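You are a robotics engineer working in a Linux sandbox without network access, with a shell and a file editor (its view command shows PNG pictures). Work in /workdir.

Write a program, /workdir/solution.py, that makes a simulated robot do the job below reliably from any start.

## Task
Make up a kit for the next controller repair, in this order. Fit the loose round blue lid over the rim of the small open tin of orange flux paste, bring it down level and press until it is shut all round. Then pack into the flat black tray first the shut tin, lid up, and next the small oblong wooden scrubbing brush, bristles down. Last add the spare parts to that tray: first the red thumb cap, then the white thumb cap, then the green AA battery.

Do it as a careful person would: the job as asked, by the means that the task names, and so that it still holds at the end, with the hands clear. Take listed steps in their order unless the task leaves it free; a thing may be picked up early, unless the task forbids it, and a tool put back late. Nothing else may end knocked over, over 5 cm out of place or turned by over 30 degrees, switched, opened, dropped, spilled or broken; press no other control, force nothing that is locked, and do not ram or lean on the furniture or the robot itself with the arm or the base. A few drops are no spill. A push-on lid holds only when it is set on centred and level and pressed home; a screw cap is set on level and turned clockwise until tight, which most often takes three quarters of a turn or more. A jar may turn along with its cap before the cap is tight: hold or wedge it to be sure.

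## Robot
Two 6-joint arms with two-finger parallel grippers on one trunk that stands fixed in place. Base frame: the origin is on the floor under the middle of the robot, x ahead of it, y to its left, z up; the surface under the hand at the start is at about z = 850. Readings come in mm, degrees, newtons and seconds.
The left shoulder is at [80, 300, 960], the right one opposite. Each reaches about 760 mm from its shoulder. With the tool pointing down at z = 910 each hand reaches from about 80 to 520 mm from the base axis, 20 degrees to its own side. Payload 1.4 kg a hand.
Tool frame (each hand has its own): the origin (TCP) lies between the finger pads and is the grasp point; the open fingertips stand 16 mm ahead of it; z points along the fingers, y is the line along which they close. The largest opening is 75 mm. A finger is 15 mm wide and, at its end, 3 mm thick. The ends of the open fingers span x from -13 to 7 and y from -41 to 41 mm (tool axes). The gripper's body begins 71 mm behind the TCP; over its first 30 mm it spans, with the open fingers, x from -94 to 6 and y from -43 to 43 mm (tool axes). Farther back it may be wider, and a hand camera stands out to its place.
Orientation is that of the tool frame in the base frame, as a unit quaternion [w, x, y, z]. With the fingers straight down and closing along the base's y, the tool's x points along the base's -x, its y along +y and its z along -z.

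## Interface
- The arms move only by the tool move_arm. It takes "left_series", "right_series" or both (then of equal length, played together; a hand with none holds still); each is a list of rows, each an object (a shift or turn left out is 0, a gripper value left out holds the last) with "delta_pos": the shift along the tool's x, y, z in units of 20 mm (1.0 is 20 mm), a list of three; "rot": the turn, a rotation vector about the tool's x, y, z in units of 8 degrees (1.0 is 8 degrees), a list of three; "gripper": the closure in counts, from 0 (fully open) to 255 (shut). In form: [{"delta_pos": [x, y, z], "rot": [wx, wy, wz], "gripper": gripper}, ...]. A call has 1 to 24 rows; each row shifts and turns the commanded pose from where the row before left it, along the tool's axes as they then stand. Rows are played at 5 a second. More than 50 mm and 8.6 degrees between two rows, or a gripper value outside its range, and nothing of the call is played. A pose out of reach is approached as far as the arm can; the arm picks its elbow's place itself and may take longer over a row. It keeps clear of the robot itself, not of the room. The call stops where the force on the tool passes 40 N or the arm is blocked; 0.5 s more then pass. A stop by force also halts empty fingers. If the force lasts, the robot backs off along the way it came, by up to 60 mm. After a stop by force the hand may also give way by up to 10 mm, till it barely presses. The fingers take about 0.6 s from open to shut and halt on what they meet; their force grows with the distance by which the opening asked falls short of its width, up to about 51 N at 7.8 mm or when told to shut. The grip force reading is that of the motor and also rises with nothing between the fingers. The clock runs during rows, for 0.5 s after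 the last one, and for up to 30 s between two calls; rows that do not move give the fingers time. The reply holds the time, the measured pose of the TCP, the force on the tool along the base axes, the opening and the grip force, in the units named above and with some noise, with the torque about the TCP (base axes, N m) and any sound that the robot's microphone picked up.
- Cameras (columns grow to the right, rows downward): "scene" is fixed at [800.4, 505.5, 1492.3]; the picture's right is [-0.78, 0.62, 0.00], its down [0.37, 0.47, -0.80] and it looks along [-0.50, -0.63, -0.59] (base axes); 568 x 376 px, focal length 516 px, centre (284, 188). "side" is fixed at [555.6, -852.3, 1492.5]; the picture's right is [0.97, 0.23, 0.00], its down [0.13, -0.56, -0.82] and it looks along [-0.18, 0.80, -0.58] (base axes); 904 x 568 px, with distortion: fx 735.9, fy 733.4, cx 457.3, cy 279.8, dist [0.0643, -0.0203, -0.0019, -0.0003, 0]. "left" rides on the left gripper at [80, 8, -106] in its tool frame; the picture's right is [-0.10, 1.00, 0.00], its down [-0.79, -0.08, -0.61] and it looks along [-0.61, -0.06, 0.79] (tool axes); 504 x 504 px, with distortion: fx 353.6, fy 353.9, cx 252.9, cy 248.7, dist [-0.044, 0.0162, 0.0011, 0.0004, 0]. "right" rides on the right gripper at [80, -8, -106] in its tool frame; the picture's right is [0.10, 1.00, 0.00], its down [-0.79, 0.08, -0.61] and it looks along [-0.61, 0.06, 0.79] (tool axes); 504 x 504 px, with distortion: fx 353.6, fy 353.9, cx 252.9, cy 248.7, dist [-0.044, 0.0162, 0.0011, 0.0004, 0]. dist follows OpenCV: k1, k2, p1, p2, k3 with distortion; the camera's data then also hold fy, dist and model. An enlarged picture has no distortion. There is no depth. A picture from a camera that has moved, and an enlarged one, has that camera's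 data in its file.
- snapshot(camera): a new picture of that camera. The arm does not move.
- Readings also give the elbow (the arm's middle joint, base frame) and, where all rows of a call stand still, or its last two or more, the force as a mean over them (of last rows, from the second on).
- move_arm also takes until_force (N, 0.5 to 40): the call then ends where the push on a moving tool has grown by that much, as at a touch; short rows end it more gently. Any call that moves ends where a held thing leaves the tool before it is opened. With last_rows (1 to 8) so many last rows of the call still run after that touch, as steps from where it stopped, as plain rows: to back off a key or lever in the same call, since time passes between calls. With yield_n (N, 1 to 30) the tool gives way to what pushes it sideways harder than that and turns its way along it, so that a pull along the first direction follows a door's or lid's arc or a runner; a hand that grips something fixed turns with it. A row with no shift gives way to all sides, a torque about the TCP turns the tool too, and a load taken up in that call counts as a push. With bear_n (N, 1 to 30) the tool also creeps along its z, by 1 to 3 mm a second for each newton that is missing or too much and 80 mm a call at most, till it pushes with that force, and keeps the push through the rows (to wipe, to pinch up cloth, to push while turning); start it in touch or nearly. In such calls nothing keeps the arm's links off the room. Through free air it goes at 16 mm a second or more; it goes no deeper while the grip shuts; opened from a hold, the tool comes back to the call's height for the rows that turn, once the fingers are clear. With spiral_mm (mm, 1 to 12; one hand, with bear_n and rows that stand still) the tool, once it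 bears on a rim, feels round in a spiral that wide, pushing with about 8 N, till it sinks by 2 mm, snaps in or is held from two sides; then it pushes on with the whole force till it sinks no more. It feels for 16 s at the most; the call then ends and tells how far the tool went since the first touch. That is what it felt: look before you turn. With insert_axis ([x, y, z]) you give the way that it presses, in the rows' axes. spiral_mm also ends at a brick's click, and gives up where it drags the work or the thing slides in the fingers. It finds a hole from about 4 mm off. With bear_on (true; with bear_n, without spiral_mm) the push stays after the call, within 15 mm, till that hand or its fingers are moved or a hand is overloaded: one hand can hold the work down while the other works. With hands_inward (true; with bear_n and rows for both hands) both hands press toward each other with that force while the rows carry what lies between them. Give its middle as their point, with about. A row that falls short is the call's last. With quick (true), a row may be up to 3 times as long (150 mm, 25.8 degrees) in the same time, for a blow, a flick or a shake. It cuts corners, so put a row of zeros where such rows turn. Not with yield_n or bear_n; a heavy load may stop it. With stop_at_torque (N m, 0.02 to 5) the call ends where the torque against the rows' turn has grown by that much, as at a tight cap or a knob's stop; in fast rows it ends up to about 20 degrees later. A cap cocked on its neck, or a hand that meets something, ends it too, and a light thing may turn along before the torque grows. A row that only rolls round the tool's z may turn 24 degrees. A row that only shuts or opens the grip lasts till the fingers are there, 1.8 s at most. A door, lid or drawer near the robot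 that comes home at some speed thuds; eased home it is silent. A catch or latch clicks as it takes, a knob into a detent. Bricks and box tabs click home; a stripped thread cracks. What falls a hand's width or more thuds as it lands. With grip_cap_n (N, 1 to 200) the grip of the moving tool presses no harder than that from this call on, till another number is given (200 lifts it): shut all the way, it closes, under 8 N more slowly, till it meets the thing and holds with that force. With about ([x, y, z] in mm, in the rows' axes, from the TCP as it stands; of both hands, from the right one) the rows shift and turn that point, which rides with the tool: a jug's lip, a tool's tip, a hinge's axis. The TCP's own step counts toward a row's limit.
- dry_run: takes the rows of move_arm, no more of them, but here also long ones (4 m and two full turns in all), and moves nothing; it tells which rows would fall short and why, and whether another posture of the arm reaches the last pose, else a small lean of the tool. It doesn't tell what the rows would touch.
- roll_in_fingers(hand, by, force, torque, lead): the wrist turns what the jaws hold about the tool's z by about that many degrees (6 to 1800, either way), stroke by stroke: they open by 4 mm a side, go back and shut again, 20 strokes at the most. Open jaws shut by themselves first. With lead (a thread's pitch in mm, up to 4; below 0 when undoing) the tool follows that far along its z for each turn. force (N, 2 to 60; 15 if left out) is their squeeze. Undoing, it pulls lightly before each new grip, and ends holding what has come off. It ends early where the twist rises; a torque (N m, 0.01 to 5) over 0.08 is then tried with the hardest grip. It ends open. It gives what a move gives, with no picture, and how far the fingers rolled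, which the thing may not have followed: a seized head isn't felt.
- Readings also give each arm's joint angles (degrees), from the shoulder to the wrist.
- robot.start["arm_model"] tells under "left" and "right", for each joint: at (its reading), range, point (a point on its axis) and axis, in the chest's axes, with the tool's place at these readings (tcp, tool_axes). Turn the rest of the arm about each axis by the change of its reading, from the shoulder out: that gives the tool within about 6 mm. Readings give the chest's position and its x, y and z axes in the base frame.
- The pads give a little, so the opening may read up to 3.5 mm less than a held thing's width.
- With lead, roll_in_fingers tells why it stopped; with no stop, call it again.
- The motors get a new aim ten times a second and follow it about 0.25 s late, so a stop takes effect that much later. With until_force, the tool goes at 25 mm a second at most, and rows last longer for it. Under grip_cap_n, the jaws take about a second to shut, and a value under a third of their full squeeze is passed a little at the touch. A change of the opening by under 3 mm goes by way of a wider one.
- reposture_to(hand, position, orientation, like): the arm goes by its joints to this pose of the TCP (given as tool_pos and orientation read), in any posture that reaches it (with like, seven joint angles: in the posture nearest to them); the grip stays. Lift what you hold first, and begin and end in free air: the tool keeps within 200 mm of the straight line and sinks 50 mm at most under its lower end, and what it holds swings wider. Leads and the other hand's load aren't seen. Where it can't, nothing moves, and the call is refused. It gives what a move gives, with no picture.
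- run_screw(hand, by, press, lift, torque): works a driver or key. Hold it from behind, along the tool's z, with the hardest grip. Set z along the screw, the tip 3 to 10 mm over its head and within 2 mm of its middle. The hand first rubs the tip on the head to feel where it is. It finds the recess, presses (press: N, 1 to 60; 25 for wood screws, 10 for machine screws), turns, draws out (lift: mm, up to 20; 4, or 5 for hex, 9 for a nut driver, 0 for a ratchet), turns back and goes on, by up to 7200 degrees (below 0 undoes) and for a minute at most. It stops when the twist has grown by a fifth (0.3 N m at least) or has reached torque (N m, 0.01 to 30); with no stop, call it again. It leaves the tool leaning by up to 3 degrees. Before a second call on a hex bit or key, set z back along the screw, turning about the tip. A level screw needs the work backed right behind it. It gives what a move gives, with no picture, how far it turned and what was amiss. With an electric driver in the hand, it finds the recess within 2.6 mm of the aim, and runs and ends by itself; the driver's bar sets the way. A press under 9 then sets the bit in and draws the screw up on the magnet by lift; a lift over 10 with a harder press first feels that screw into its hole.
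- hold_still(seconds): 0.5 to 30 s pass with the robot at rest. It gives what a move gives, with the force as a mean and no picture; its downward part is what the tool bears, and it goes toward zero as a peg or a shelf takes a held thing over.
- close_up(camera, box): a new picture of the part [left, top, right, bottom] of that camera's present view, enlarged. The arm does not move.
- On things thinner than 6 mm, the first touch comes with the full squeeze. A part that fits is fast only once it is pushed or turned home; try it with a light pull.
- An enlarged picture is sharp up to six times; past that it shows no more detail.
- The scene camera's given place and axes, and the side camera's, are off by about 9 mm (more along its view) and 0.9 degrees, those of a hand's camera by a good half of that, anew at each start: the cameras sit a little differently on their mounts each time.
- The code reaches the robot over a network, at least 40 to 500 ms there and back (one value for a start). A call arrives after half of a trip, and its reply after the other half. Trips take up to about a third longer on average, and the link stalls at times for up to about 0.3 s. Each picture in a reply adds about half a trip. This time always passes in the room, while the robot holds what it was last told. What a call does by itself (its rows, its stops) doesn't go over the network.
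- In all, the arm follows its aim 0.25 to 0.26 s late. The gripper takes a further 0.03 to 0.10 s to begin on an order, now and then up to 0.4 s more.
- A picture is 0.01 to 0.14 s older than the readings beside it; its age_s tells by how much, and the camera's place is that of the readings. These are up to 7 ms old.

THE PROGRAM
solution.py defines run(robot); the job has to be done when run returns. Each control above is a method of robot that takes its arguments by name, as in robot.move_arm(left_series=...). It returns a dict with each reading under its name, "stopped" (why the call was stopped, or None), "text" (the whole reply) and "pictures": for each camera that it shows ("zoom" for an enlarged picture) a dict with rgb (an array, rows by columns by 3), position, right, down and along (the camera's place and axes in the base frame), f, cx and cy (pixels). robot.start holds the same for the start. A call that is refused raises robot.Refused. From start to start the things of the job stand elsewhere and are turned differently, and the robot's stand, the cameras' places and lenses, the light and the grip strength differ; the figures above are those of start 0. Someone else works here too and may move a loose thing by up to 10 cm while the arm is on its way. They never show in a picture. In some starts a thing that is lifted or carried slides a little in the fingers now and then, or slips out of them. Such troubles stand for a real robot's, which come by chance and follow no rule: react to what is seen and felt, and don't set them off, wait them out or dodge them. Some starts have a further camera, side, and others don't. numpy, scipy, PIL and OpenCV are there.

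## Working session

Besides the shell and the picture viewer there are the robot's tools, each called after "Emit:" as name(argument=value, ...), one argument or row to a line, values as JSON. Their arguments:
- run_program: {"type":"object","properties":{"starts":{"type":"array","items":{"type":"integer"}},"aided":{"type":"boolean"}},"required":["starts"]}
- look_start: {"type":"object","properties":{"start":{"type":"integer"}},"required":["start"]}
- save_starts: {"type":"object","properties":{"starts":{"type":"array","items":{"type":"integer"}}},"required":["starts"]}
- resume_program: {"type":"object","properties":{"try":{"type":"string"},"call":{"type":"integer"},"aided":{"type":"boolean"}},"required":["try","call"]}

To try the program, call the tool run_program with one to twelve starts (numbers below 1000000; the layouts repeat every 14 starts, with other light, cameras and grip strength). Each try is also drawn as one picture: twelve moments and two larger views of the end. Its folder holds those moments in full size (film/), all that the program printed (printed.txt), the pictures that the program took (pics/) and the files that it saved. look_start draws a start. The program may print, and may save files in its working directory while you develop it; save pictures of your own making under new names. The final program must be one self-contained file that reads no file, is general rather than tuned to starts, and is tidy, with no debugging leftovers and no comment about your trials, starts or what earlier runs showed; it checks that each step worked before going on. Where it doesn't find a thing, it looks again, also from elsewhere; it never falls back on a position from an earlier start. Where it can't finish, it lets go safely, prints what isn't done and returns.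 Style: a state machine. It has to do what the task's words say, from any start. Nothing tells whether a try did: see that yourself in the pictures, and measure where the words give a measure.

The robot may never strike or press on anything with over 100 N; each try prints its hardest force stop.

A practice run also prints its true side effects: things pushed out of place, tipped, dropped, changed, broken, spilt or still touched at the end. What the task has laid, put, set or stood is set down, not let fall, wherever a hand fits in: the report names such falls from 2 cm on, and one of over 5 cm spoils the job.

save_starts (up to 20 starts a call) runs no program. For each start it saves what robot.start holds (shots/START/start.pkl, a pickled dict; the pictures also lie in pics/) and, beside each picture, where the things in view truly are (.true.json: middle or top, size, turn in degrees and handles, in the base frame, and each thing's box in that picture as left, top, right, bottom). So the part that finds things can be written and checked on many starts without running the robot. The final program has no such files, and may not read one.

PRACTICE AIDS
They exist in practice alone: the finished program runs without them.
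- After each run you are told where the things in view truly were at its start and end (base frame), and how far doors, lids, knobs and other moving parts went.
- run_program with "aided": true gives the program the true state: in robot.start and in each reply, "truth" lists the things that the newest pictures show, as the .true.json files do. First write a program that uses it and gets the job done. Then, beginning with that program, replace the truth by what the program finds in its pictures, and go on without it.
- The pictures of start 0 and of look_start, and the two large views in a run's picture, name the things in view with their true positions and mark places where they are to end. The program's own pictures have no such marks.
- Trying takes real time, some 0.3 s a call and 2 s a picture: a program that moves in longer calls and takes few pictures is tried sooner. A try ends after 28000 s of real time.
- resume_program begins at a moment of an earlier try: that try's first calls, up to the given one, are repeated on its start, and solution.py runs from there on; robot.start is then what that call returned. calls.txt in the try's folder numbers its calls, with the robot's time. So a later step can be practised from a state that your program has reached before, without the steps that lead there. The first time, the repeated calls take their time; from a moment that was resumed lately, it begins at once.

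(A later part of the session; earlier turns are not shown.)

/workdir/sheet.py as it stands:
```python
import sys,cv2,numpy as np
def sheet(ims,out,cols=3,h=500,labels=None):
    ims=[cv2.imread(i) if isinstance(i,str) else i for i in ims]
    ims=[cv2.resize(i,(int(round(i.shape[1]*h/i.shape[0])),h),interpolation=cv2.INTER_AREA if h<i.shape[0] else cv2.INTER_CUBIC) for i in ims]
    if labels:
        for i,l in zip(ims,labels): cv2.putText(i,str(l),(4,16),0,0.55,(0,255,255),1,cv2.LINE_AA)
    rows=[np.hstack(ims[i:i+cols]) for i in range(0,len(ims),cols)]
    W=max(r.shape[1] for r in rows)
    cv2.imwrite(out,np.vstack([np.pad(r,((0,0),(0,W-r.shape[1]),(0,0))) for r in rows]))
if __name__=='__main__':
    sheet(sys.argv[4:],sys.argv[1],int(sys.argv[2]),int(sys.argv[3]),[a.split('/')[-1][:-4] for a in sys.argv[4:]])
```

```bash
cd /workdir && cut -c1-230 runs/006_start0/notes.txt | sed 's/  */ /g' | head -150
```

```text
[1] move right [ 310.4 -553. 75.9 -0.2 0.2 -0.6] off [-1. 1.8 -6. 0.1 -0.7 0.5] F [-0.5 0. -2.6] w 75.20
[2] move right [ 453.8 -296.8 70. 0. 25. 0. ] off [ 1.1 -1. 6.9 0.4 0.7 -0.4] F [5. 0.4 1.6] w 75.20
[3] mount [-8.5 3.2 2. 0.1 -0.2 -0. ] 0.91
[4] survey open tin new [ 0. 0. -1.9 0. 0.6] chi 0.14 sd [0.3 0.1 0.3 0.3 0.3 0.1] mis 0.00
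[4] look open tin [ 449.7 -294.8 0. 0. ] <tin@4 [450.0, -295.0, 859.0] yaw -56.0 tilt 0 z [850.0, 868.0]>
[5] move right [ 449.7 -294.8 70. -40. 15. 0. ] off [-2. 1.4 -0.1 -0.1 0.1 0.1] F [-4.6 0. -2.4] w 75.20
[6] mount [-8.7 3.4 1.9 0.2 -0.1 0. ] 0.97
[7] survey open tin [ 2.4 1.1 0.4 -0.4 -0.4] chi 4.50 sd [0.2 0.2 0.3 0.3 0.3 0.1] mis 0.00
[7] look open tin [ 449. -296.2 0. -0.7] <tin@7 [450.0, -295.0, 859.0] yaw -56.0 tilt 0 z [850.0, 868.0]>
[8] move right [ 423.9 -130.7 70. 25. 20. 0. ] off [-0.1 -4.7 -3.8 -0.7 -0.9 -0.4] F [-1. -0.7 -0.3] w 75.20
[9] mount [-8.4 3.3 1.9 0.1 -0.2 -0. ] 0.92
[10] survey blue lid new [ 0. 0. 4.3 -0.7 -0.1] chi 16.27 sd [0.2 0.1 0.3 0.4 0.4 0.1] mis 0.00
[10] look blue lid [ 423. -158.3 0. 0.4] <lid@10 [420.0, -160.0, 854.0] yaw -90.0 tilt 0 z [850.0, 858.0]>
[12] survey tape roll new [ 0. 0. -2.1 -0.4 0.3] chi 3.78 sd [0.2 0.2 0.2 0.3 0.3 0.1] mis 0.00
[12] look tape roll [418.4 -90.6 0. -0.1] <tape@12 [420.0, -90.0, 859.0] yaw -90.0 tilt 0 z [850.0, 869.0]>
[13] move right [ 423. -158.3 62.8 60.4 20. 0. ] off [ 1.2 2.4 -0.9 0.3 -0. -0.1] F [-4.5 -0.6 -2. ] w 75.20
[15] survey blue lid [ 0.2 -0.9 2.7 -0.3 0.1] chi 7.12 sd [0.1 0.2 0.3 0.4 0.4 0.1] mis 0.00
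[15] look blue lid [ 422.6 -159.7 0. -0.2] <lid@15 [420.0, -160.0, 854.0] yaw -90.0 tilt 0 z [850.0, 858.0]>
[16] move right [ 422.6 -159.7 63.1 50.4 25. 0. ] off [ 1.3 0.6 -0. 0.8 0.1 -0.3] F [5.6 2.6 1.5] w 75.20
[18] survey blue lid [-0.5 0.1 0.5 0.2 0.1] chi 0.65 sd [0.1 0.2 0.3 0.3 0.3 0.1] mis 0.00
[18] look blue lid [ 422.8 -159.6 0. 0. ] <lid@18 [420.0, -160.0, 854.0] yaw -90.0 tilt 0 z [850.0, 858.0]>
[19] move right [ 422.8 -159.6 28.1 50.4 25. 0. ] off [ 1.6 1.2 8.1 -0.1 1.1 -0.5] F [0.1 0.7 2.6] w 75.20
[20] move right [ 422.8 -159.6 28.1 50.4 25. 0. ] off [-0.7 -0. -1.3 -0.1 -0.2 0.2] F [-2.4 -0.9 2.9] w 75.20
[22] survey blue lid [0.2 0. 0.3 0.2 0.1] chi 0.22 sd [0.1 0.2 0.2 0.2 0.3 0.1] mis 0.00
[22] look blue lid [ 422.7 -159.5 0. -0. ] <lid@22 [420.0, -160.0, 854.0] yaw -90.0 tilt 0 z [850.0, 858.0]>
[23] move right [ 422.7 -159.5 21.1 50.4 25. 0. ] off [ 0.6 0.2 0.6 -0.1 0.1 0.1] F [0.4 0.8 2.9] w 75.20
[24] move right [ 422.7 -159.5 10.1 50.4 25. 0. ] off [-0.5 -0. 0.3 -0.1 -0. 0.2] F [0. 0.6 3.9] w 75.20
[25] move right [ 422.7 -159.5 8.1 50.4 25. 0. ] off [-0.5 0.3 2. 0. 0. 0. ] F [-1.2 -0.2 5. ] w 74.80
[26] move right [ 422.7 -159.5 8.1 50.4 25. 0. ] off [-0.4 -0.1 1.9 0. 0. 0. ] F [-0.3 -0.2 5.7] w 74.80
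[27] move right [ 422.7 -159.5 8.1 50.4 25. 0. ] off [-0.4 -0. 1.8 0. 0. 0. ] F [1. 0.3 7.4] w 74.80
[28] move right [ 422.7 -159.5 8.1 50.4 25. 0. ] off [-0.3 0.4 1.7 -0. 0.1 -0.1] F [-1. -0.1 7.2] w 74.70
[28] before <lid@28 [420.0, -160.0, 854.0] yaw -90.0 tilt 0 z [850.0, 858.0]>
[29] grip 0 20 -> 59.60 F [-1.2 -0.2 6.6]
[29] closed [ 424.2 -159.2 9.5 50.3 25.3 -0.5] <lid@29 [421.0, -161.0, 854.0] yaw -89.0 tilt 0 z [850.0, 858.0]>
[31] move right [ 422.7 -159.5 53.1 50.4 25. 0. ] off [ -3.2 -2.1 -18.4 -0.1 -1.4 0.7] F [-5.7 -0.6 -2.8] w 59.60
[31] lifted <lid@31 [415.0, -163.0, 878.0] yaw -89.0 tilt 2 z [873.0, 884.0]>
[32] in hand (array([ 417.1, -161.5, 25.4, -0.8, 1.9, 0.5]), np.float64(0.0), array([ 0.1, -0.5, 0.2, 0.3, 0.1, -0.2])) <lid@32 [415.0, -163.0, 879.0] yaw -89.0 tilt 2 z [873.0, 884.0]>
[33] move right [ 450.2 -296.8 57.7 0.5 25.4 -0.1] off [0.8 0.5 2.9 0.8 0.2 0.1] F [-6.3 0.6 -2.1] w 59.60
[34] move right [ 450.2 -296.8 57.7 0.5 25.4 -0.1] off [ 1.7 -0.7 3.6 -0.4 0.5 0.1] F [0.4 0. 1.6] w 59.60
[35] move right [ 450.2 -296.8 57.7 0.5 25.4 -0.1] off [ 1.7 0.7 3.5 -0.2 0.5 -0.1] F [ 1.5 -1.1 1.6] w 59.60
[36] move right [ 450.2 -296.8 57.7 0.5 25.4 -0.1] off [ 0.6 -0.3 1.3 -0.3 0.4 0. ] F [0.4 1.7 2.9] w 59.60
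[37] move right [ 450.2 -296.8 57.7 0.5 25.4 -0.1] off [ 0. -0.4 -0.3 0. 0.1 -0.2] F [-3.5 -0.1 0.6] w 59.60
[38] in hand (array([ 448.8, -296.9, 47.7, -0. , -0.3, -49.3]), np.float64(0.0), array([ 0.1, -0. , 0.1, 0.1, -0.2, -0. ])) <lid@38 [447.0, -294.0, 902.0] yaw -138.0 tilt 1 z [897.0, 906.0]>
[38] gap 30 tin (array([ 1.5, -1.8, 1.1, 0.2, 0.5, 0. ]), np.float64(0.3322259136212624), 'rel', array([-1.7, 1.2, 46.7])) <tin@38 [450.0, -295.0, 859.0] yaw -56.0 tilt 0 z [850.0, 868.0]>
[38] survey open tin [-3. -0.9 -1.1 -0.2 -0.5] chi 5.51 sd [0.9 0.5 1.1 0.6 0.8 0.1] mis 0.33
[39] move right [ 449.1 -299.2 47.8 0.2 25.2 -0. ] off [-0.6 1.1 -0.4 0.3 -0.2 -0.2] F [ 0.7 -0.8 1.6] w 59.60
[40] move right [ 449.1 -299.2 47.8 0.2 25.2 -0. ] off [-0.5 -0.3 -0.4 0.1 -0.1 -0.2] F [-0.9 0.3 1.9] w 59.60
[41] in hand (array([ 447.5, -299. , 37.3, 0. , -0. , -49.7]), np.float64(0.0), array([-0.1, 0.1, 0.2, -0.1, -0.2, 0. ])) <lid@41 [448.0, -295.0, 893.0] yaw -138.0 tilt 1 z [888.0, 897.0]>
[41] gap 20 tin (array([-0.3, -1.3, 1.4, -0.9, 0.4, -0. ]), np.float64(0.07722007722007707), 'rel', array([-0.1, 1. , 35.9])) <tin@41 [450.0, -295.0, 859.0] yaw -56.0 tilt 0 z [850.0, 868.0]>
[41] survey open tin [ 0.3 1.3 -1.4 0.9 -0.4] chi 4.04 sd [0.4 0.2 0.7 0.5 0.8 0.1] mis 0.08
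[42] move right [ 449. -299.1 40. 0.2 25.1 -0.1] off [ 0.1 0.4 1. -0. -0. 0.1] F [-1.1 0.2 2.1] w 59.60
[43] move right [ 449. -299.1 40. 0.2 25.1 -0.1] off [ 0.2 -0.5 -0.2 -0.1 0.1 0.1] F [0. 0.2 1.4] w 59.60
[44] in hand (array([ 448. , -298.7, 29.9, 0.2, 0.1, -49.9]), np.float64(0.0), array([-0. , 0. , 0. , 0. , 0.1, -0. ])) <lid@44 [448.0, -296.0, 886.0] yaw -139.0 tilt 1 z [881.0, 890.0]>
[44] gap 12 tin (array([-0. , -0.3, 0.9, -0.8, 0.3, -0. ]), np.float64(0.0), 'rel', array([ 0.2, 0.1, 29. ])) <tin@44 [450.0, -295.0, 859.0] yaw -56.0 tilt 0 z [850.0, 868.0]>
[44] survey open tin [ 0. 0.3 -0.9 0.8 -0.3] chi 1.63 sd [0.5 0.3 0.9 0.5 0.8 0.1] mis 0.00
[45] move right [ 449. -298.9 36. 0.2 25.1 -0.1] off [ 0.3 -0.2 0.2 -0.3 0.1 -0.1] F [0.3 0. 2.1] w 59.60
[46] in hand (array([ 448.3, -298.5, 26.2, -0. , -0. , -49.9]), np.float64(0.0), array([-0. , 0. , 0. , 0.1, 0.1, -0. ])) <lid@46 [449.0, -296.0, 882.0] yaw -139.0 tilt 1 z [878.0, 887.0]>
[46] gap 8 tin (array([-0. , 0.7, 0.3, -0.2, 0.2, 0. ]), np.float64(0.0), 'rel', array([ 0.4, -0.8, 25.9])) <tin@46 [450.0, -295.0, 859.0] yaw -56.0 tilt 0 z [850.0, 868.0]>
[47] move right [ 449. -299. 33. 0.2 25.2 0. ] off [ 0.2 -0.4 -0.2 0.2 -0.2 -0.2] F [0. 0. 1.3] w 59.60
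[48] in hand (array([ 447.6, -298.7, 22.6, -0.2, 0.4, -49.6]), np.float64(0.0), array([-0.1, -0. , -0. , -0.1, 0.2, 0. ])) <lid@48 [448.0, -296.0, 879.0] yaw -138.0 tilt 0 z [875.0, 883.0]>
[48] gap 5 tin None <tin@48 [450.0, -295.0, 859.0] yaw -56.0 tilt 0 z [850.0, 868.0]>
[49] move right [ 448.9 -299. 31. 0.2 25.3 -0.1] off [ 0.3 -0.8 -1.6 0. 0. -0.2] F [3.9 0.9 1.9] w 59.60
[50] move right [ 448.9 -299. 31. 0.2 25.3 -0.1] off [-0.2 0.3 -2.1 0.2 0. -0.2] F [0.4 0.5 0.2] w 59.60
[51] move right [ 448.9 -299. 31. 0.2 25.3 -0.1] off [-2. -0.2 -2.3 0.1 -0.4 -0. ] F [-1.9 -0.7 -0.7] w 59.60
[52] move right [ 448.9 -299. 31. 0.2 25.3 -0.1] off [-1.5 0.1 -1.9 0.1 -0.3 0.1] F [-0.5 1.2 -0.8] w 59.60
[53] move right [ 448.9 -299. 31. 0.2 25.3 -0.1] off [-0.6 0.9 -0.7 0. -0.3 0.1] F [-2.3 -0.6 -1.6] w 59.60
[54] in hand (array([ 447. , -297.7, 20.1, 0.2, 0.4, -49.8]), np.float64(0.0), array([-0. , 0. , 0.1, -0. , -0. , 0. ])) <lid@54 [447.0, -296.0, 876.0] yaw -139.0 tilt 1 z [872.0, 881.0]>
[54] gap 3 tin None <tin@54 [450.0, -295.0, 859.0] yaw -56.0 tilt 0 z [850.0, 868.0]>
[55] move right [ 448.8 -299. 29. 0.2 25.3 -0.1] off [ 1.6 0.1 1.8 -0.1 0.3 0.2] F [ 1.3 -0.2 -0.2] w 59.60
[56] in hand (array([ 449.5, -298.5, 20.9, 0.3, -0.2, -49.8]), np.float64(0.0), array([-0., -0., 0., -0., -0., 0.])) <lid@56 [450.0, -296.0, 877.0] yaw -138.0 tilt 1 z [872.0, 881.0]>
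[56] gap 1 <tin@56 [450.0, -295.0, 859.0] yaw -56.0 tilt 0 z [850.0, 868.0]>
[57] move right [ 448.8 -299. 27. 0.2 25.3 -0.1] off [ 2.5 0.3 3.2 -0. 0.6 0. ] F [ 1.6 -0.9 1.2] w 59.60
[58] in hand (array([ 450.3, -298. , 19.6, 0.5, -0.5, -49.7]), np.float64(0.0), array([-0. , 0. , 0.1, 0. , -0. , -0. ])) <lid@58 [451.0, -296.0, 876.0] yaw -138.0 tilt 1 z [871.0, 881.0]>
[58] gap -1 <tin@58 [450.0, -295.0, 859.0] yaw -56.0 tilt 0 z [850.0, 868.0]>
[59] move right [ 448.8 -299. 25.1 0.2 25.3 -0.1] off [ 1.6 -0.3 2.8 -0.1 0.5 -0.3] F [ 0. -0.9 1.3] w 59.60
[60] in hand (array([ 449.2, -298.6, 18. , -0.1, -0.5, -49.8]), np.float64(0.0), array([ 0.1, -0. , -0.2, 0. , 0.1, -0. ])) <lid@60 [450.0, -297.0, 874.0] yaw -139.0 tilt 1 z [870.0, 879.0]>
[60] gap -3 <tin@60 [450.0, -295.0, 859.0] yaw -56.0 tilt 0 z [850.0, 868.0]>
[61] move right [ 449. -299. 22.9 0.2 25.3 -0.1] off [ 0.7 -0.9 2.6 0. 0.3 -0.3] F [-5.6 0.3 0.8] w 59.60
[62] in hand (array([ 448.4, -299.1, 15.4, -0.1, -0.3, -49.6]), np.float64(0.0), array([ 0. , -0. , -0.1, 0. , 0.1, -0. ])) <lid@62 [449.0, -297.0, 872.0] yaw -138.0 tilt 1 z [867.0, 876.0]>
[62] gap -5 <tin@62 [450.0, -295.0, 859.0] yaw -56.0 tilt 0 z [850.0, 868.0]>
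[63] move right [ 449. -298.9 21.9 0.2 25.4 -0. ] off [ 0.9 -0.2 3.1 0. 0.2 -0.3] F [-5.1 -0.4 3.2] w 59.90
[64] in hand (array([ 448.6, -298.6, 15.1, -0.3, 0. , -49.6]), np.float64(0.0), array([ 0. , -0. , 0. , 0. , 0.3, -0. ])) <lid@64 [449.0, -297.0, 872.0] yaw -138.0 tilt 0 z [867.0, 876.0]>
[64] gap -6 <tin@64 [450.0, -295.0, 859.0] yaw -57.0 tilt 0 z [850.0, 868.0]>
[65] move right [ 448.9 -298.9 20.9 0.2 25.8 -0. ] off [ 1.3 0. 3.8 0.2 -0. -0.3] F [0.1 0. 6.3] w 59.90
[66] in hand (array([ 449. , -298.4, 14.9, -0.4, 0.1, -49.6]), np.float64(0.0), array([-0. , -0. , 0. , 0. , 0.2, -0. ])) <lid@66 [449.0, -297.0, 872.0] yaw -138.0 tilt 0 z [867.0, 876.0]>
[66] gap -7 <tin@66 [450.0, -295.0, 859.0] yaw -57.0 tilt 0 z [850.0, 868.0]>
[67] move right [ 448.9 -298.9 19.9 0.2 26. 0. ] off [ 2.6 -0. 3.9 0.1 0.8 -0. ] F [ 0.9 -0.3 8.9] w 59.40
[68] in hand (array([ 450.2, -298.6, 14.5, 0. , 0.4, -49.6]), np.float64(0.0), array([ 0. , 0. , -0.3, -0.1, 1.1, 0.1])) <lid@68 [451.0, -297.0, 871.0] yaw -138.0 tilt 1 z [867.0, 876.0]>
[68] gap -8 <tin@68 [451.0, -295.0, 859.0] yaw -57.0 tilt 0 z [850.0, 868.0]>
[69] move right [ 448.9 -298.9 18.7 0.2 27.1 -0.1] off [3.9 0.4 4.1 0.1 0.5 0.2] F [ 0.8 -1.6 11.6] w 59.40
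[70] in hand (array([ 451. , -298. , 13.9, 1. , 1.1, -49.6]), np.float64(0.0), array([ 0.1, 0. , -1. , -0.9, 1.1, 0.5])) <lid@70 [452.0, -297.0, 871.0] yaw -138.0 tilt 2 z [865.0, 876.0]>
[70] gap -9 <tin@70 [451.0, -295.0, 859.0] yaw -56.0 tilt 0 z [850.0, 868.0]>
[71] move right [ 449.2 -298.8 17.9 0.2 28.3 -1.1] off [4.1 0.4 4.2 0.1 1.5 0.8] F [-3.1 -1.1 11. ] w 59.70
[72] in hand (array([ 451.4, -297.7, 13.5, 1. , 1.1, -49.6]), np.float64(0.0), array([ 0. , -0. , -0.5, -0.5, 2. , 0.3])) <lid@72 [452.0, -297.0, 871.0] yaw -137.0 tilt 2 z [865.0, 876.0]>
[72] gap -9 <tin@72 [452.0, -295.0, 859.0] yaw -56.0 tilt 0 z [850.0, 868.0]>
[73] move right [ 449.2 -298.7 17.5 0.2 30.3 -1.6] off [4.9 0.7 3.5 0. 0.8 0.1] F [-1.3 -1. 11.8] w 59.70
[74] in hand (array([ 453.4, -297.4, 12.8, 1.2, 1.5, -49.6]), np.float64(0.0), array([-0.7, 0.2, -0. , -1.2, 1.6, 0.7])) <lid@74 [453.0, -296.0, 871.0] yaw -137.0 tilt 2 z [865.0, 876.0]>
[74] gap -9 <tin@74 [452.0, -295.0, 859.0] yaw -55.0 tilt 0 z [850.0, 868.0]>
[75] move right [ 448.3 -298.7 17.1 0.2 31.9 -3. ] off [ 6.5 0.8 2.9 -0.2 1.7 -0.1] F [ 0.8 -1.8 11.8] w 59.70
[76] in hand (array([ 454. , -297.3, 12.7, 1.2, 1.5, -49.8]), np.float64(0.0), array([-0.4, 0. , -1.1, -1.4, 2.5, 0.8])) <lid@76 [454.0, -296.0, 871.0] yaw -137.0 tilt 2 z [865.0, 876.0]>
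[76] gap -9 <tin@76 [453.0, -295.0, 859.0] yaw -55.0 tilt 0 z [850.0, 868.0]>
[77] move right [ 448.2 -298.6 16. 0.2 34.4 -4.6] off [ 6.5 0.9 3.1 -0.5 1.6 0.3] F [ 1.5 -0.9 9.6] w 59.80
[78] in hand (array([ 454.7, -297.2, 12.7, 1.3, 1.3, -49.8]), np.float64(0.0), array([-0.6, 0.2, -0.5, -1.1, 2.2, 0.6])) <lid@78 [454.0, -296.0, 871.0] yaw -137.0 tilt 2 z [865.0, 876.0]>
[78] gap -9 <tin@78 [454.0, -295.0, 859.0] yaw -54.0 tilt 0 z [850.0, 868.0]>
[79] move right [ 447.8 -298.8 15.3 0.2 36.6 -5.9] off [ 6.9 1.2 4.2 -0.6 1.3 0. ] F [ 3.5 -1.1 10.6] w 59.40
[80] in hand (array([ 454.3, -297.3, 13.6, 0. , 0.3, -49.8]), np.float64(0.0), array([ 0.2, -0.1, -0.6, -0.2, 1.6, -0.1])) <lid@80 [454.0, -296.0, 871.0] yaw -137.0 tilt 1 z [866.0, 876.0]>
[80] gap -9 <tin@80 [454.0, -295.0, 859.0] yaw -54.0 tilt 0 z [850.0, 868.0]>
[81] grip 75 200 -> 74.50 F [ 0.8 -0.8 9.9]
[81] open <lid@81 [454.0, -296.0, 871.0] yaw -137.0 tilt 3 z [864.0, 877.0]> <tin@81 [454.0, -295.0, 859.0] yaw -54.0 tilt 0 z [850.0, 868.0]>
[82] move right [ 448.1 -298.6 53.9 0.2 38.2 -6. ] off [-29.9 -2.3 -34.1 1.2 -8.5 -0.9] F [ 0. 0.2 -4.1] w 74.60
[83] move right [ 448.1 -298.6 53.9 0.2 38.2 -6. ] off [-1.2 -0.4 2.3 0.6 -0. -0.3] F [-1.4 0.5 -1.5] w 74.60
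[85] shut (array([ 6.3, 0.6, 2.8, 2.5, 1.3, -0. ]), np.float64(0.0)) <lid@85 [454.0, -296.0, 871.0] yaw -137.0 tilt 3 z [864.0, 877.0]> <tin@85 [454.0, -295.0, 859.0] yaw -54.0 tilt 0 z [850.0, 868.0]>
[86] move right [ 310.4 -553. 85.9 -0.2 0.2 -0.6] off [ 2.9 3. 2.7 -0.1 1.9 0.3] F [-6.1 7.3 -2.7] w 74.60
[87] move left [398.4 302.8 75.1 -0.1 0.3 0.5] off [-2. -0.2 -6.2 -0. -0.9 -0.1] F [-2.6 -0.2 -2.7] w 75.00
[88] move left [470.5 149.5 70.8 -20. 40. 0. ] off [ 1.8 1.6 2.6 0.6 0.1 -0. ] F [ 6.3 -1.8 0.4] w 75.00
[89] mount [ 4.5 1.2 2.3 -0.1 0. -0.2] 0.86
[90] survey red thumb cap new [ 0. 0. -5.1 1.4 0.2] chi 0.81 sd [0.3 0.2 0.2 0.5 0.9 0.1] mis 0.14
[90] look red thumb cap [460.5 148.5 0. -0.6] <red@90 [464.0, 147.0, 859.0] yaw -167.0 tilt 0 z [850.0, 869.0]>
[91] move left [460.5 148.5 70.8 -20. 40. 0. ] off [ 0.3 2. 0.4 -0.5 -0.1 0.5] F [ 5.1 -1.5 0.5] w 75.00
[92] mount [ 4.7 0.8 2.3 -0.2 -0.1 -0.3] 0.84
[93] survey red thumb cap [ 0.4 0.8 -0.1 0.3 -0.2] chi 0.73 sd [0.3 0.2 0.2 0.5 0.9 0.1] mis 0.11
[93] look red thumb cap [460.6 148.8 0. 0.2] <red@93 [464.0, 147.0, 859.0] yaw -167.0 tilt 0 z [850.0, 869.0]>
[94] move left [460.6 148.8 46.8 -20. 40. 0. ] off [ 1.8 -2.1 9.7 -0.2 1.6 0.1] F [2.6 0.2 3.4] w 75.00
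[95] move left [460.6 148.8 46.8 -20. 40. 0. ] off [ 0.1 -1.9 -0.5 0.1 0.1 -0.2] F [-1.1 1.1 1.1] w 75.00
[96] mount [ 4.5 1.3 2.3 -0.1 0. -0.1] 0.84
[97] survey red thumb cap [46.5 34.8 0.7 -0.2 -0.3] chi 3052.81 sd [0.2 0.3 0.2 0.7 0.6 0.1] mis 0.11
[97] survey red thumb cap new [ 0. 0. 0.7 -0.2 -0.3] chi 0.47 sd [0.2 0.3 0.2 0.7 0.6 0.1] mis 0.11
[97] look red thumb cap [414.5 113.6 0. 0.1] <red@97 [418.0, 110.0, 859.0] yaw -176.0 tilt 0 z [850.0, 869.0]>
[98] move left [414.5 113.6 32.8 -20. 40. 0. ] off [-4.4 0.7 -5.9 -0.2 -1.6 -0.4] F [ 6.1 -2.3 -0.2] w 51.90
[99] move left [414.5 113.6 32.8 -20. 40. 0. ] off [-0.6 0.9 -1.4 0.1 -0.2 -0.1] F [ 3.3 -2.1 -1.8] w 51.90
[100] move left [414.5 113.6 17.8 -20. 40. 0. ] off [ 2.2 -2.1 7.9 0. 1. -0.3] F [-0.2 -0.2 2.3] w 51.90
[101] move left [414.5 113.6 15.8 -20. 40. 0. ] off [ 0.1 0.7 -0.8 0.1 0.2 -0.2] F [0.4 0. 1.6] w 51.90
[102] move left [414.5 113.6 15.8 -20. 40. 0. ] off [-0.2 0.3 -0.8 0.1 0.3 0.1] F [-0.6 0.8 2.1] w 51.90
[102] before <red@102 [418.0, 110.0, 859.0] yaw -176.0 tilt 0 z [850.0, 869.0]>
[103] grip 0 15 -> 16.10 F [-1.9 1.9 0.2]
[103] closed [414.4 114.2 13.6 -19.9 40. 0.2] <red@103 [419.0, 113.0, 860.0] yaw -175.0 tilt 0 z [850.0, 869.0]>
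[105] move left [414.5 113.6 60.8 -20. 40. 0. ] off [-2.3 1.6 -8.8 0.2 -1.3 0.4] F [ 3.2 0. -2.7] w 16.10
[105] lifted <red@105 [417.0, 115.0, 897.0] yaw -175.0 tilt 2 z [887.0, 907.0]>
[106] in hand (array([412.6, 115.2, 37.7, 1. , 1.7, 0. ]), np.float64(0.272108843537415), array([ 0.8, 0.7, 0.3, -0. , 0.7, 0. ])) <red@106 [417.0, 115.0, 897.0] yaw -175.0 tilt 2 z [887.0, 907.0]>
[107] move left [414.5 173.6 60.8 -0. 40. 0. ] off [ 4.1 -4.5 6. -0.9 0.9 -0.5] F [ 3.7 -3.4 0.5] w 16.10
[108] move left [414.5 113.6 60.8 -20. 40. 0. ] off [-5.5 7. -1. 1.2 -0.8 -0.1] F [-5.3 2.7 -0.7] w 16.10
[109] in hand (array([409. , 120.2, 45.4, 0.4, 1.4, 1. ]), np.float64(0.2689075630252101), array([ 0. , 0. , -0.1, -0. , 0. , 0. ])) <red@109 [413.0, 119.0, 906.0] yaw -174.0 tilt 1 z [896.0, 916.0]>
[110] move left [414.5 113.6 21.8 -20. 40. 0. ] off [ 4.3 -2.9 6.4 -0. 0.8 -0.1] F [ 1.6 -0.6 2.6] w 16.10
[111] move left [414.5 113.6 15.8 -20. 40. 0. ] off [ 0.1 -0.3 -1.1 -0.1 0.3 0. ] F [-1.5 1.5 2.7] w 16.10
[112] move left [414.5 113.6 15.8 -20. 40. 0. ] off [-2. -0.2 -2.1 -0.2 -0.4 -0.2] F [-5. 5.3 -0.7] w 16.10
[113] grip 39 200 -> 39.30 F [-2.1 3.1 1. ]
[114] move left [414.5 113.6 65.8 -20. 40. 0. ] off [-1.5 0.7 -7.6 -0.1 -0.9 0.1] F [ 0.4 -0.2 -2.2] w 39.30
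[115] put <red@115 [417.0, 112.0, 859.0] yaw -176.0 tilt 0 z [850.0, 869.0]>
[116] move left [386.7 132.1 70.8 -25. 40. 0. ] off [ 3.8 -3.8 6. 0.3 1. -0. ] F [ 2.9 -1.8 -1.5] w 75.20
[117] move left [386.7 132.1 70.8 -25. 40. 0. ] off [-0.1 1.2 -0.4 0.1 0. -0.1] F [ 3.9 -3.1 -0.1] w 75.20
```

```bash
cd /workdir && cat > n.sh <<'EOF'
#!/bin/bash
# n.sh run from to [grep -v pattern]
awk -v a=${2:-0} -v b=${3:-99999} -F'[][]' '/^\[/{n=$2+0} n>=a && n<=b' /workdir/runs/$1/notes.txt | sed -e 's/  */ /g; s/np.float64(\([0-9]*\.[0-9][0-9]\?\)[0-9]*)/\1/g; s/array//g; s/\. / /g; s/\.0\([],> ]\)/\1/g; s/\[ /[/g; s/ \]/]/g; s/,//g' | grep -Ev "${4:-^$}" | cut -c1-${W:-200}
EOF
chmod +x n.sh; ./n.sh 006_start0 120 170 'survey|mount|move.* [3-9][0-9]\.[0-9] -?[0-9.]* 40'; echo; ./n.sh 006_start3 20 100 'survey|mount|\] gap -?[0-9] <'
```

```text
[122] look white thumb cap [378.4 132.2 0 0.3] <white@122 [382 129 859] yaw -121 tilt 0 z [850 869]>
[126] look white thumb cap [378.7 131.9 0 -0] <white@126 [382 129 859] yaw -121 tilt 0 z [850 869]>
[127] move left [378.7 131.9 25.8 -30 40 0] off [-1.5 0.1 0.4 -0.2 -0 -0.2] F [-0.6 -0.5 2.2] w 51.80
[128] move left [378.7 131.9 10.8 -30 40 0] off [0.3 -0.5 0.1 -0.1 0.1 -0.2] F [0 -1.5 2.4] w 51.80
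[129] move left [378.7 131.9 8.8 -30 40 0] off [0 -0 -0.6 -0.1 0.1 -0.2] F [1.6 -2.5 2.2] w 51.80
[129] before <white@129 [382 129 859] yaw -121 tilt 0 z [850 869]>
[130] grip 0 15 -> 0.00 F [-0.6 0.6 0.6]
[130] closed [379.1 132.7 7.2 -29.9 40.1 0.1] <white@130 [401 125 859] yaw -127 tilt 0 z [850 869]>
[132] lifted <white@132 [401 125 859] yaw -127 tilt 0 z [850 869]>
[133] in hand None <white@133 [401 125 859] yaw -127 tilt 0 z [850 869]>
[136] in hand None <white@136 [401 125 859] yaw -127 tilt 0 z [850 869]>
[137] move left [378.7 131.9 14.8 -30 40 0] off [5 -3.1 6.1 -0.1 0.9 0.1] F [0.1 0.6 3.7] w 0.00
[138] move left [378.7 131.9 8.8 -30 40 0] off [6.1 -3.9 7.2 -0.1 1.9 -0.1] F [-0.2 0.5 3.4] w 0.00
[139] move left [378.7 131.9 8.8 -30 40 0] off [-1.7 -0.2 -2.1 -0.2 -0.1 0] F [-2.3 0.8 2.6] w 0.00
[140] grip 39 200 -> 38.70 F [1.1 3.5 4.5]
[142] put <white@142 [405 124 859] yaw -127 tilt 0 z [850 869]>
[146] look battery [300.4 84.1 0 54.8] <battery@146 [308 100 857] yaw -125 tilt 0 z [850 864]>
[149] look battery [300.2 84.5 0 53.9] <battery@149 [308 100 857] yaw -125 tilt 0 z [850 864]>
[150] move left [300.2 84.5 36 -126.1 40 0] off [-0 0.1 2.9 -0.1 -0.1 0.1] F [-1.4 1.2 1.3] w 75.10
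[152] look battery [299.5 84.6 0 53.5] <battery@152 [308 100 857] yaw -125 tilt 0 z [850 864]>
[153] move left [299.5 84.6 28 -126.5 40 0] off [-0.5 1.2 -0.6 -0.1 -0 0.2] F [0.6 0 0.4] w 34.90
[154] move left [299.5 84.6 11.8 -126.5 40 0] off [0.8 0.3 0.5 -0.1 -0.1 0.4] F [0.1 -0.1 1.1] w 34.90
[155] move left [299.5 84.6 9.8 -126.5 40 0] off [-0 0.5 0.6 -0.1 -0 -0.1] F [0.7 0.2 2.4] w 34.90
[155] before <battery@155 [308 100 857] yaw -125 tilt 0 z [850 864]>
[156] grip 0 15 -> 13.70 F [-0.6 0.1 2.7]
[156] closed [300.6 84.4 9.9 -126.6 40 0.3] <battery@156 [312 97 857] yaw -126 tilt 38 z [847 867]>
[158] lifted <battery@158 [307 101 892] yaw -126 tilt 41 z [882 902]>
[159] in hand (([291.5 81.9 34.6 0  -0  53.1]) 0.65 ([-3.8 0.3 4.5 -1.4 0.2 1.8])) <battery@159 [307 101 892] yaw -126 tilt 41 z [882 902]>
[162] in hand (([294.8 80.4 46  0  -0  53.3]) 0.58 ([0.1 -0.2 0  2.3 0.3 -1.1])) <battery@162 [309 100 904] yaw -125 tilt 38 z [894 914]>
[163] move left [299.5 84.6 15.8 -126.5 40 0] off [1.9 -1.1 3.7 -0.1 0.2 0.4] F [2.8 -0.1 1.1] w 13.60
[164] move left [299.5 84.6 9.8 -126.5 40 0] off [-0.4 -0.1 0.3 -0 -0.3 0] F [-0.1 0.5 1.9] w 13.60
[165] grip 28.20 200 -> 28.70 F [-0.8 2.2 2.3]
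[167] put <battery@167 [311 98 857] yaw -126 tilt 39 z [847 867]>

[20] move right [428.3 -160 28.1 50.2 25 0] off [-0.6 -1.9 -0.8 -0.2 -0.1 -0.1] F [-1.1 -0.1 2.1] w 75.20
[22] look blue lid [428.5 -159.8 0 0] <lid@22 [420 -160 854] yaw -90 tilt 0 z [850 858]>
[23] move right [428.5 -159.8 21.1 50.2 25 0] off [0.2 -0.8 1.5 -0 -0.2 0.2] F [-1.5 -1 1.1] w 75.20
[24] move right [428.5 -159.8 10.1 50.2 25 0] off [2.3 0.1 0.7 -0.1 -0.1 -0] F [0.2 0.5 2.5] w 75.20
[25] move right [428.5 -159.8 8.1 50.2 25 0] off [1.4 0.7 1.6 0 0.1 -0.1] F [5.8 0.3 3.3] w 75.10
[26] move right [428.5 -159.8 8.1 50.2 25 0] off [1.5 0.3 1.6 -0 0.5 -0.3] F [3 0.3 5.1] w 75.20
[27] move right [428.5 -159.8 8.1 50.2 25 0] off [1.8 -0.7 1.4 -0.1 0.5 -0.3] F [-0.8 0.4 5.8] w 75.10
[28] move right [428.5 -159.8 8.1 50.2 25 0] off [1.3 0.3 1.5 0 0.4 -0.3] F [-0.9 -1.5 4.2] w 75.10
[28] before <lid@28 [420 -160 854] yaw -90 tilt 0 z [850 858]>
[29] grip 0 20 -> 59.80 F [-0.9 -0.8 3.8]
[29] closed [429.4 -159.1 9.6 50.2 25.5 -0.2] <lid@29 [421 -161 854] yaw -90 tilt 0 z [850 858]>
[31] move right [428.5 -159.8 53.1 50.2 25 0] off [-8.2 -1.7 -15.5 -0.1 -2.5 1.7] F [-4 -2.9 -2.2] w 59.80
[31] lifted <lid@31 [412 -164 881] yaw -90 tilt 3 z [875 887]>
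[32] in hand (([420.2 -161.8 28.4 -0.7 2.8 0.3]) 0.14 ([-1  -0.1 0.5 -0  -0.5 -0])) <lid@32 [412 -164 882] yaw -90 tilt 3 z [876 888]>
[33] move right [514.8 -180.9 57.6 14.7 25 -0.2] off [0.5 4.9 8 0.9 0.9 0.2] F [-7.6 -1.1 -2.2] w 59.80
[34] move right [514.8 -180.9 57.6 14.7 25 -0.2] off [2.2 -0.4 3.7 -0.2 0.5 0.2] F [-0.5 -0.7 1] w 59.80
[35] move right [514.8 -180.9 57.6 14.7 25 -0.2] off [1.5 -0.8 0.1 -0.2 0.1 0] F [-0.7 -0.3 1.9] w 59.80
[36] move right [514.8 -180.9 57.6 14.7 25 -0.2] off [-0.7 -0.5 -2.7 -0.2 -0.3 -0] F [0 -1.4 1.6] w 59.80
[37] move right [514.8 -180.9 57.6 14.7 25 -0.2] off [-1.5 -0.2 -4.4 -0.2 -0.3 -0.1] F [3 1 -0.1] w 59.80
[38] in hand (([513.5 -180.3 42.7 -0.1 -0.4 -35.3]) 0 ([-0.5 0.1 0.8 0.1 -0.6 -0])) <lid@38 [504 -180 897] yaw -125 tilt 0 z [893 901]>
[38] gap 30 tin None <tin@38 [512 -178 859] yaw 131 tilt 0 z [850 868]>
[39] move right [514.2 -181.2 48.2 14.7 24.3 -0.1] off [-1.3 -0.5 4.6 -0.3 0.1 -0.2] F [-1.5 -1.4 -0.1] w 59.80
[40] move right [514.2 -181.2 48.2 14.7 24.3 -0.1] off [1.9 0.7 2.1 0.1 0.5 0.2] F [0.5 1.6 0.9] w 59.80
[41] move right [514.2 -181.2 48.2 14.7 24.3 -0.1] off [1.4 0.4 -1.1 0.1 -0 0] F [-5.9 -2.3 -0.8] w 59.80
[42] move right [514.2 -181.2 48.2 14.7 24.3 -0.1] off [-0.1 0.1 -2.2 0 -0.1 0.1] F [1.3 0.5 0.2] w 59.80
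[43] move right [514.2 -181.2 48.2 14.7 24.3 -0.1] off [-0.6 0.2 -2.3 0 -0.2 0.1] F [1.6 0.7 0] w 59.80
[44] in hand (([513.1 -180.8 36.2 -0.2 0.4 -35.1]) 0.04 ([0.4 -0  -0.7 -0.1 0.3 0])) <lid@44 [505 -179 890] yaw -125 tilt 1 z [886 895]>
[44] gap 20 tin None <tin@44 [512 -178 859] yaw 131 tilt 0 z [850 868]>
[45] move right [514.8 -181 39.7 14.7 24.6 -0.2] off [-1 -1.1 2.5 0 -0.3 0.2] F [2 1.3 0] w 59.80
[46] move right [514.8 -181 39.7 14.7 24.6 -0.2] off [0.1 -0.7 0.9 -0 -0.1 -0.1] F [-2.7 0.1 0.9] w 59.80
[47] move right [514.8 -181 39.7 14.7 24.6 -0.2] off [-0.2 0.7 0.9 0.1 -0.1 -0.1] F [0 -0.5 1.6] w 59.80
[48] move right [514.8 -181 39.7 14.7 24.6 -0.2] off [0.2 -0.1 0.4 -0 0.1 -0] F [1.6 1.6 1.8] w 59.80
[49] in hand (([514.6 -181.1 30.4 -0.1 -0  -35.2]) 0 ([0.1 -0.1 -0.1 -0.1 0.2 0])) <lid@49 [506 -180 885] yaw -125 tilt 0 z [881 889]>
[49] gap 12 tin None <tin@49 [512 -178 859] yaw 131 tilt 0 z [850 868]>
[50] move right [514.8 -180.9 35.6 14.7 24.8 -0.3] off [0.6 -0.1 0.3 -0 0.3 -0] F [0.1 -0.6 1.4] w 59.80
[51] in hand (([515.3 -180.7 26.4 0  -0.3 -35.2]) 0 ([-0  0  0  0.1 0  -0.1])) <lid@51 [507 -180 881] yaw -125 tilt 0 z [876 885]>
[51] gap 8 tin None <tin@51 [512 -178 859] yaw 131 tilt 0 z [850 868]>
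[52] move right [514.8 -181 32.6 14.7 24.8 -0.2] off [0.8 -0.6 0.8 0 0.1 0.1] F [0.8 0.8 1.4] w 59.80
[53] move right [514.8 -181 32.6 14.7 24.8 -0.2] off [-0.5 0.8 -0.8 -0.2 0.1 0.1] F [2.2 0.2 0.2] w 59.80
[54] move right [514.8 -181 32.6 14.7 24.8 -0.2] off [-0.2 -1.3 -1.2 -0.1 -0 -0] F [-6.1 -0.7 -1.2] w 59.80
[55] move right [514.8 -181 32.6 14.7 24.8 -0.2] off [-0.6 -0.1 -0.8 -0.1 -0 -0] F [-3.2 -0.7 -0.5] w 59.80
[56] move right [514.8 -181 32.6 14.7 24.8 -0.2] off [-0.2 -1.3 -0.9 -0.1 -0.3 -0] F [-4.7 -2.5 -2.6] w 59.80
[57] in hand (([514.3 -181.1 21.7 -0.3 -0.1 -35.3]) 0 ([-0.2 0.1 0.3 0.1 -0.1 -0])) <lid@57 [505 -180 876] yaw -125 tilt 0 z [872 880]>
[57] gap 5 tin None <tin@57 [512 -178 859] yaw 131 tilt 0 z [850 868]>
[58] move right [514.5 -181.2 30.8 14.7 24.7 -0.1] off [-0.2 0.5 0.2 0.2 -0.2 0.2] F [-3.8 -0.5 -0.5] w 59.80
[59] in hand (([514.1 -180.7 21.8 -0.1 0.2 -35]) 0 ([0.2 -0  -0.3 0  0.1 -0])) <lid@59 [505 -179 876] yaw -125 tilt 1 z [871 880]>
[59] gap 3 tin None <tin@59 [512 -178 859] yaw 131 tilt 0 z [850 868]>
[60] move right [514.7 -181.1 28.7 14.7 24.8 -0.1] off [1.5 1 3.1 0.2 0.2 0.2] F [1.6 1.1 1.4] w 59.80
[61] in hand (([515.9 -179.5 21.8 0.2 -0.2 -35]) 0 ([0. -0. 0. -0. -0. 0.])) <lid@61 [507 -178 876] yaw -125 tilt 0 z [872 881]>
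[62] move right [514.8 -181.1 26.7 14.7 24.8 -0.1] off [0.2 0.7 0.2 0.3 0 0.1] F [-3.4 -0.9 0.8] w 59.80
[63] in hand (([514.8 -179.7 17.4 0.1 -0.2 -35]) 0 ([-0.1 -0  0.1 -0  0  0])) <lid@63 [506 -179 872] yaw -125 tilt 0 z [868 876]>
[64] move right [514.6 -181.1 24.8 14.7 24.8 -0.1] off [0.9 0.2 2.3 0.1 0 0.2] F [-4 -0.5 1.2] w 59.80
[65] in hand (([515.1 -180.5 17.4 0.2 -0  -35.2]) 0 ([-0.1 0  0.1 0  -0.1 -0])) <lid@65 [506 -179 872] yaw -125 tilt 1 z [868 876]>
[66] move right [514.5 -181.1 22.8 14.7 24.8 -0.1] off [1.2 0.3 4.2 -0.1 0.2 0.1] F [0.7 0.7 3.7] w 59.80
[67] in hand (([516  -180.1 17.3 0.2 -0.2 -35.3]) 0 ([-0. -0. 0. -0. -0. 0.])) <lid@67 [507 -179 872] yaw -125 tilt 0 z [868 876]>
[68] move right [514.5 -181.1 21.8 14.7 24.7 -0.2] off [2.5 0 4 -0.2 0.4 0.1] F [0.6 0.4 6.3] w 59.80
[69] in hand (([516.8 -180.8 16.4 0.5 -1.8 -35.4]) 0 ([-0.1 -0.1 -0.4 0.4 -1.3 -0.2])) <lid@69 [508 -179 871] yaw -125 tilt 2 z [866 877]>
[70] move right [514.7 -181 20.4 14.7 23.5 0.3] off [3.1 0.1 5 -0.2 1.2 -0.3] F [-9.4 -1.9 5.3] w 59.90
[71] in hand (([518  -180.9 16.3 0.3 -1.5 -35.4]) 0 ([-0  0  0  0.1 -0.1 -0])) <lid@71 [509 -178 871] yaw -125 tilt 1 z [866 876]>
[72] move right [514.7 -181.1 19.4 14.7 23.4 0.4] off [3.7 0.3 5.4 -0 0.9 -0.1] F [-5 -1 6.1] w 59.90
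[73] in hand (([517.9 -180.8 15.8 1.3 -2.6 -35.3]) 0 ([0  -0.1 -0.4 0.1 -1.9 -0])) <lid@73 [509 -178 871] yaw -125 tilt 3 z [865 877]>
[74] move right [515.2 -180.9 18 14.7 21.4 0.4] off [5 1 4.5 -0 0.8 0.1] F [-0.5 -0.4 7] w 59.80
[75] in hand (([519.8 -179.8 12.9 -0.2 -2.1 -35.2]) 0 ([-0.7 -0  -1.1 1  -0.9 -0.4])) <lid@75 [512 -178 868] yaw -124 tilt 2 z [863 874]>
[76] move right [515.1 -181 16.8 14.7 20.5 1.6] off [5.1 0.9 2.9 0.1 1.4 -0.1] F [-7.2 -1.6 7.2] w 59.60
[77] in hand (([519.5 -179.6 12.4 -0.4 0.2 -35.2]) 0 ([0.1 0  -0.3 0.1 1.8 0])) <lid@77 [512 -178 868] yaw -123 tilt 0 z [864 872]>
[78] move right [515 -181 16.5 14.7 22.4 1.7] off [5.1 1.1 3.1 0 0.6 0] F [3.1 1.1 9.9] w 59.60
[79] in hand (([519.6 -179.7 12.2 -0.3 0.2 -35.2]) 0 ([0  -0  -0.2 -0  1  0])) <lid@79 [512 -178 868] yaw -123 tilt 0 z [864 872]>
[80] move right [515 -181 16.3 14.7 23.3 1.6] off [5.1 1.2 2.8 0.1 1.2 0.5] F [3.8 0.5 10.3] w 59.60
[81] in hand (([520  -179  11.7 0  0.1 -35.1]) 0 ([-0.5 0.1 0.2 0.3 1.3 -0.1])) <lid@81 [512 -178 868] yaw -123 tilt 0 z [864 872]>
[82] move right [514.3 -181.3 16.3 14.7 24.6 2] off [5.5 1.8 2.6 0.2 1.1 0.2] F [4.6 0.6 10.4] w 59.60
[83] in hand (([520.1 -179.3 11.6 0.1 0  -35.1]) 0 ([-0.2 -0.1 -0  -0  1.1 0])) <lid@83 [512 -178 868] yaw -123 tilt 0 z [864 872]>
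[84] move right [514.1 -181.3 16.2 14.7 25.7 2] off [5.4 1.9 2.7 0.1 1.2 0.2] F [4.4 1.1 9.9] w 59.50
[85] in hand (([519.5 -178.9 11.9 -0.1 0.1 -35.2]) 0 ([0.2 0.1 -0.5 0.1 1.4 -0])) <lid@85 [512 -178 868] yaw -123 tilt 0 z [864 872]>
[86] TEXT None ['heard: snap']
[86] grip 75 200 -> 74.60 F [1.3 0.6 7.9]
[86] open <lid@86 [512 -178 868] yaw -123 tilt 0 z [864 872]> <tin@86 [512 -178 859] yaw 133 tilt 0 z [850 868]>
[87] move right [514.3 -181.3 54.8 14.7 27.1 2.1] off [-31.5 -7.3 -40.5 -0.6 -9.1 0.3] F [5.7 1.6 -1.6] w 74.60
[88] move right [514.3 -181.3 54.8 14.7 27.1 2.1] off [-1.1 0.5 2.8 -0.2 -0.2 0.3] F [-4.6 -1.3 -2.8] w 74.60
[89] move right [514.3 -181.3 54.8 14.7 27.1 2.1] off [3.1 1.3 4.4 -0.1 0.7 0.3] F [-4 -0.9 -0.7] w 74.60
[90] move right [514.3 -181.3 54.8 14.7 27.1 2.1] off [1.9 0.5 2.6 -0.1 0.5 -0] F [-1.3 0.9 -0.5] w 74.60
[91] move right [514.3 -181.3 54.8 14.7 27.1 2.1] off [-1.5 -1.2 -0.9 0.1 -0.3 -0] F [-5.6 -0.5 -1.2] w 74.60
[93] shut (([6.7 0.8 2.1 -0.5 -0  -0]) 0.0) <lid@93 [512 -178 868] yaw -123 tilt 0 z [864 872]> <tin@93 [512 -178 859] yaw 133 tilt 0 z [850 868]>
[94] move right [396.9 -302.9 85 -0 0.1 -0.5] off [0.5 0.5 -4.2 -0 -0.7 -0] F [-2.6 0.9 -2.2] w 74.60
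[95] move left [398.4 300.3 76 -0.5 0.5 0.6] off [-0.4 -0.3 -4.3 -0 -1 -0] F [-1.8 -0.9 -4.2] w 75.00
[96] move left [469.2 111.8 70.8 -25 40 0] off [2.3 2.2 3.4 0.7 0.2 0.3] F [4.7 -0.9 0.9] w 75.00
[97] move left [469.2 111.8 70.8 -25 40 0] off [-0.3 1.1 -0.2 0.1 0.1 -0] F [4.1 0.2 0.3] w 75.00
[98] Traceback (most recent call last):
 File "solution.py" line 880 in run
 try: _run(_Proxy(robot))
 ~~~~^^^^^^^^^^^^^^^
 File "solution.py" line 834 in run
 hand g = pick(arm sv thing K[thing] [footprint(t p) for t p in K.items() if t is not thing] 15 40 dz)
 ~~~~^^^^^^^^^^^^^^^^^^^^^^^^^^^^^^^^^^^^^^^^^^^^^^^^^^^^^^^^^^^^^^^^^^^^^^^^^^^^^^^^^^^^^^^^^^^^^^^^^
 File "solution.py" line 786 in pick
 pose = p if thing.oblong else level_frame(*p[:3 3] yaw_of(pose))
 ~^^^^^^^
TypeError: 'NoneType' object is not subscriptable
```

```bash
cd /workdir && P=runs/006_start0/pics; python3 sheet.py v/a.png 5 330 $P/031_zoom.png $P/039_zoom.png $P/045_zoom.png $P/049_zoom.png $P/059_zoom.png $P/065_zoom.png $P/081_zoom.png $P/086_zoom.png $P/107_zoom.png $(ls runs/006_start3/pics/*_left.png | tail -1)
```

```text
[ WARN:0@0.007] global loadsave.cpp:275 findDecoder imread_('runs/006_start0/pics/031_zoom.png'): can't open/read file: check file path/integrity
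[ WARN:0@0.007] global loadsave.cpp:275 findDecoder imread_('runs/006_start0/pics/039_zoom.png'): can't open/read file: check file path/integrity
[ WARN:0@0.007] global loadsave.cpp:275 findDecoder imread_('runs/006_start0/pics/045_zoom.png'): can't open/read file: check file path/integrity
[ WARN:0@0.007] global loadsave.cpp:275 findDecoder imread_('runs/006_start0/pics/049_zoom.png'): can't open/read file: check file path/integrity
[ WARN:0@0.007] global loadsave.cpp:275 findDecoder imread_('runs/006_start0/pics/059_zoom.png'): can't open/read file: check file path/integrity
[ WARN:0@0.007] global loadsave.cpp:275 findDecoder imread_('runs/006_start0/pics/065_zoom.png'): can't open/read file: check file path/integrity
[ WARN:0@0.021] global loadsave.cpp:275 findDecoder imread_('runs/006_start0/pics/107_zoom.png'): can't open/read file: check file path/integrity
Traceback (most recent call last):
  File "/workdir/sheet.py", line 11, in <module>
    sheet(sys.argv[4:],sys.argv[1],int(sys.argv[2]),int(sys.argv[3]),[a.split('/')[-1][:-4] for a in sys.argv[4:]])
    ~~~~~^^^^^^^^^^^^^^^^^^^^^^^^^^^^^^^^^^^^^^^^^^^^^^^^^^^^^^^^^^^^^^^^^^^^^^^^^^^^^^^^^^^^^^^^^^^^^^^^^^^^^^^^^^
  File "/workdir/sheet.py", line 4, in sheet
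    ims=[cv2.resize(i,(int(round(i.shape[1]*h/i.shape[0])),h),interpolation=cv2.INTER_AREA if h<i.shape[0] else cv2.INTER_CUBIC) for i in ims]
                                 ^^^^^^^
AttributeError: 'NoneType' object has no attribute 'shape'
```

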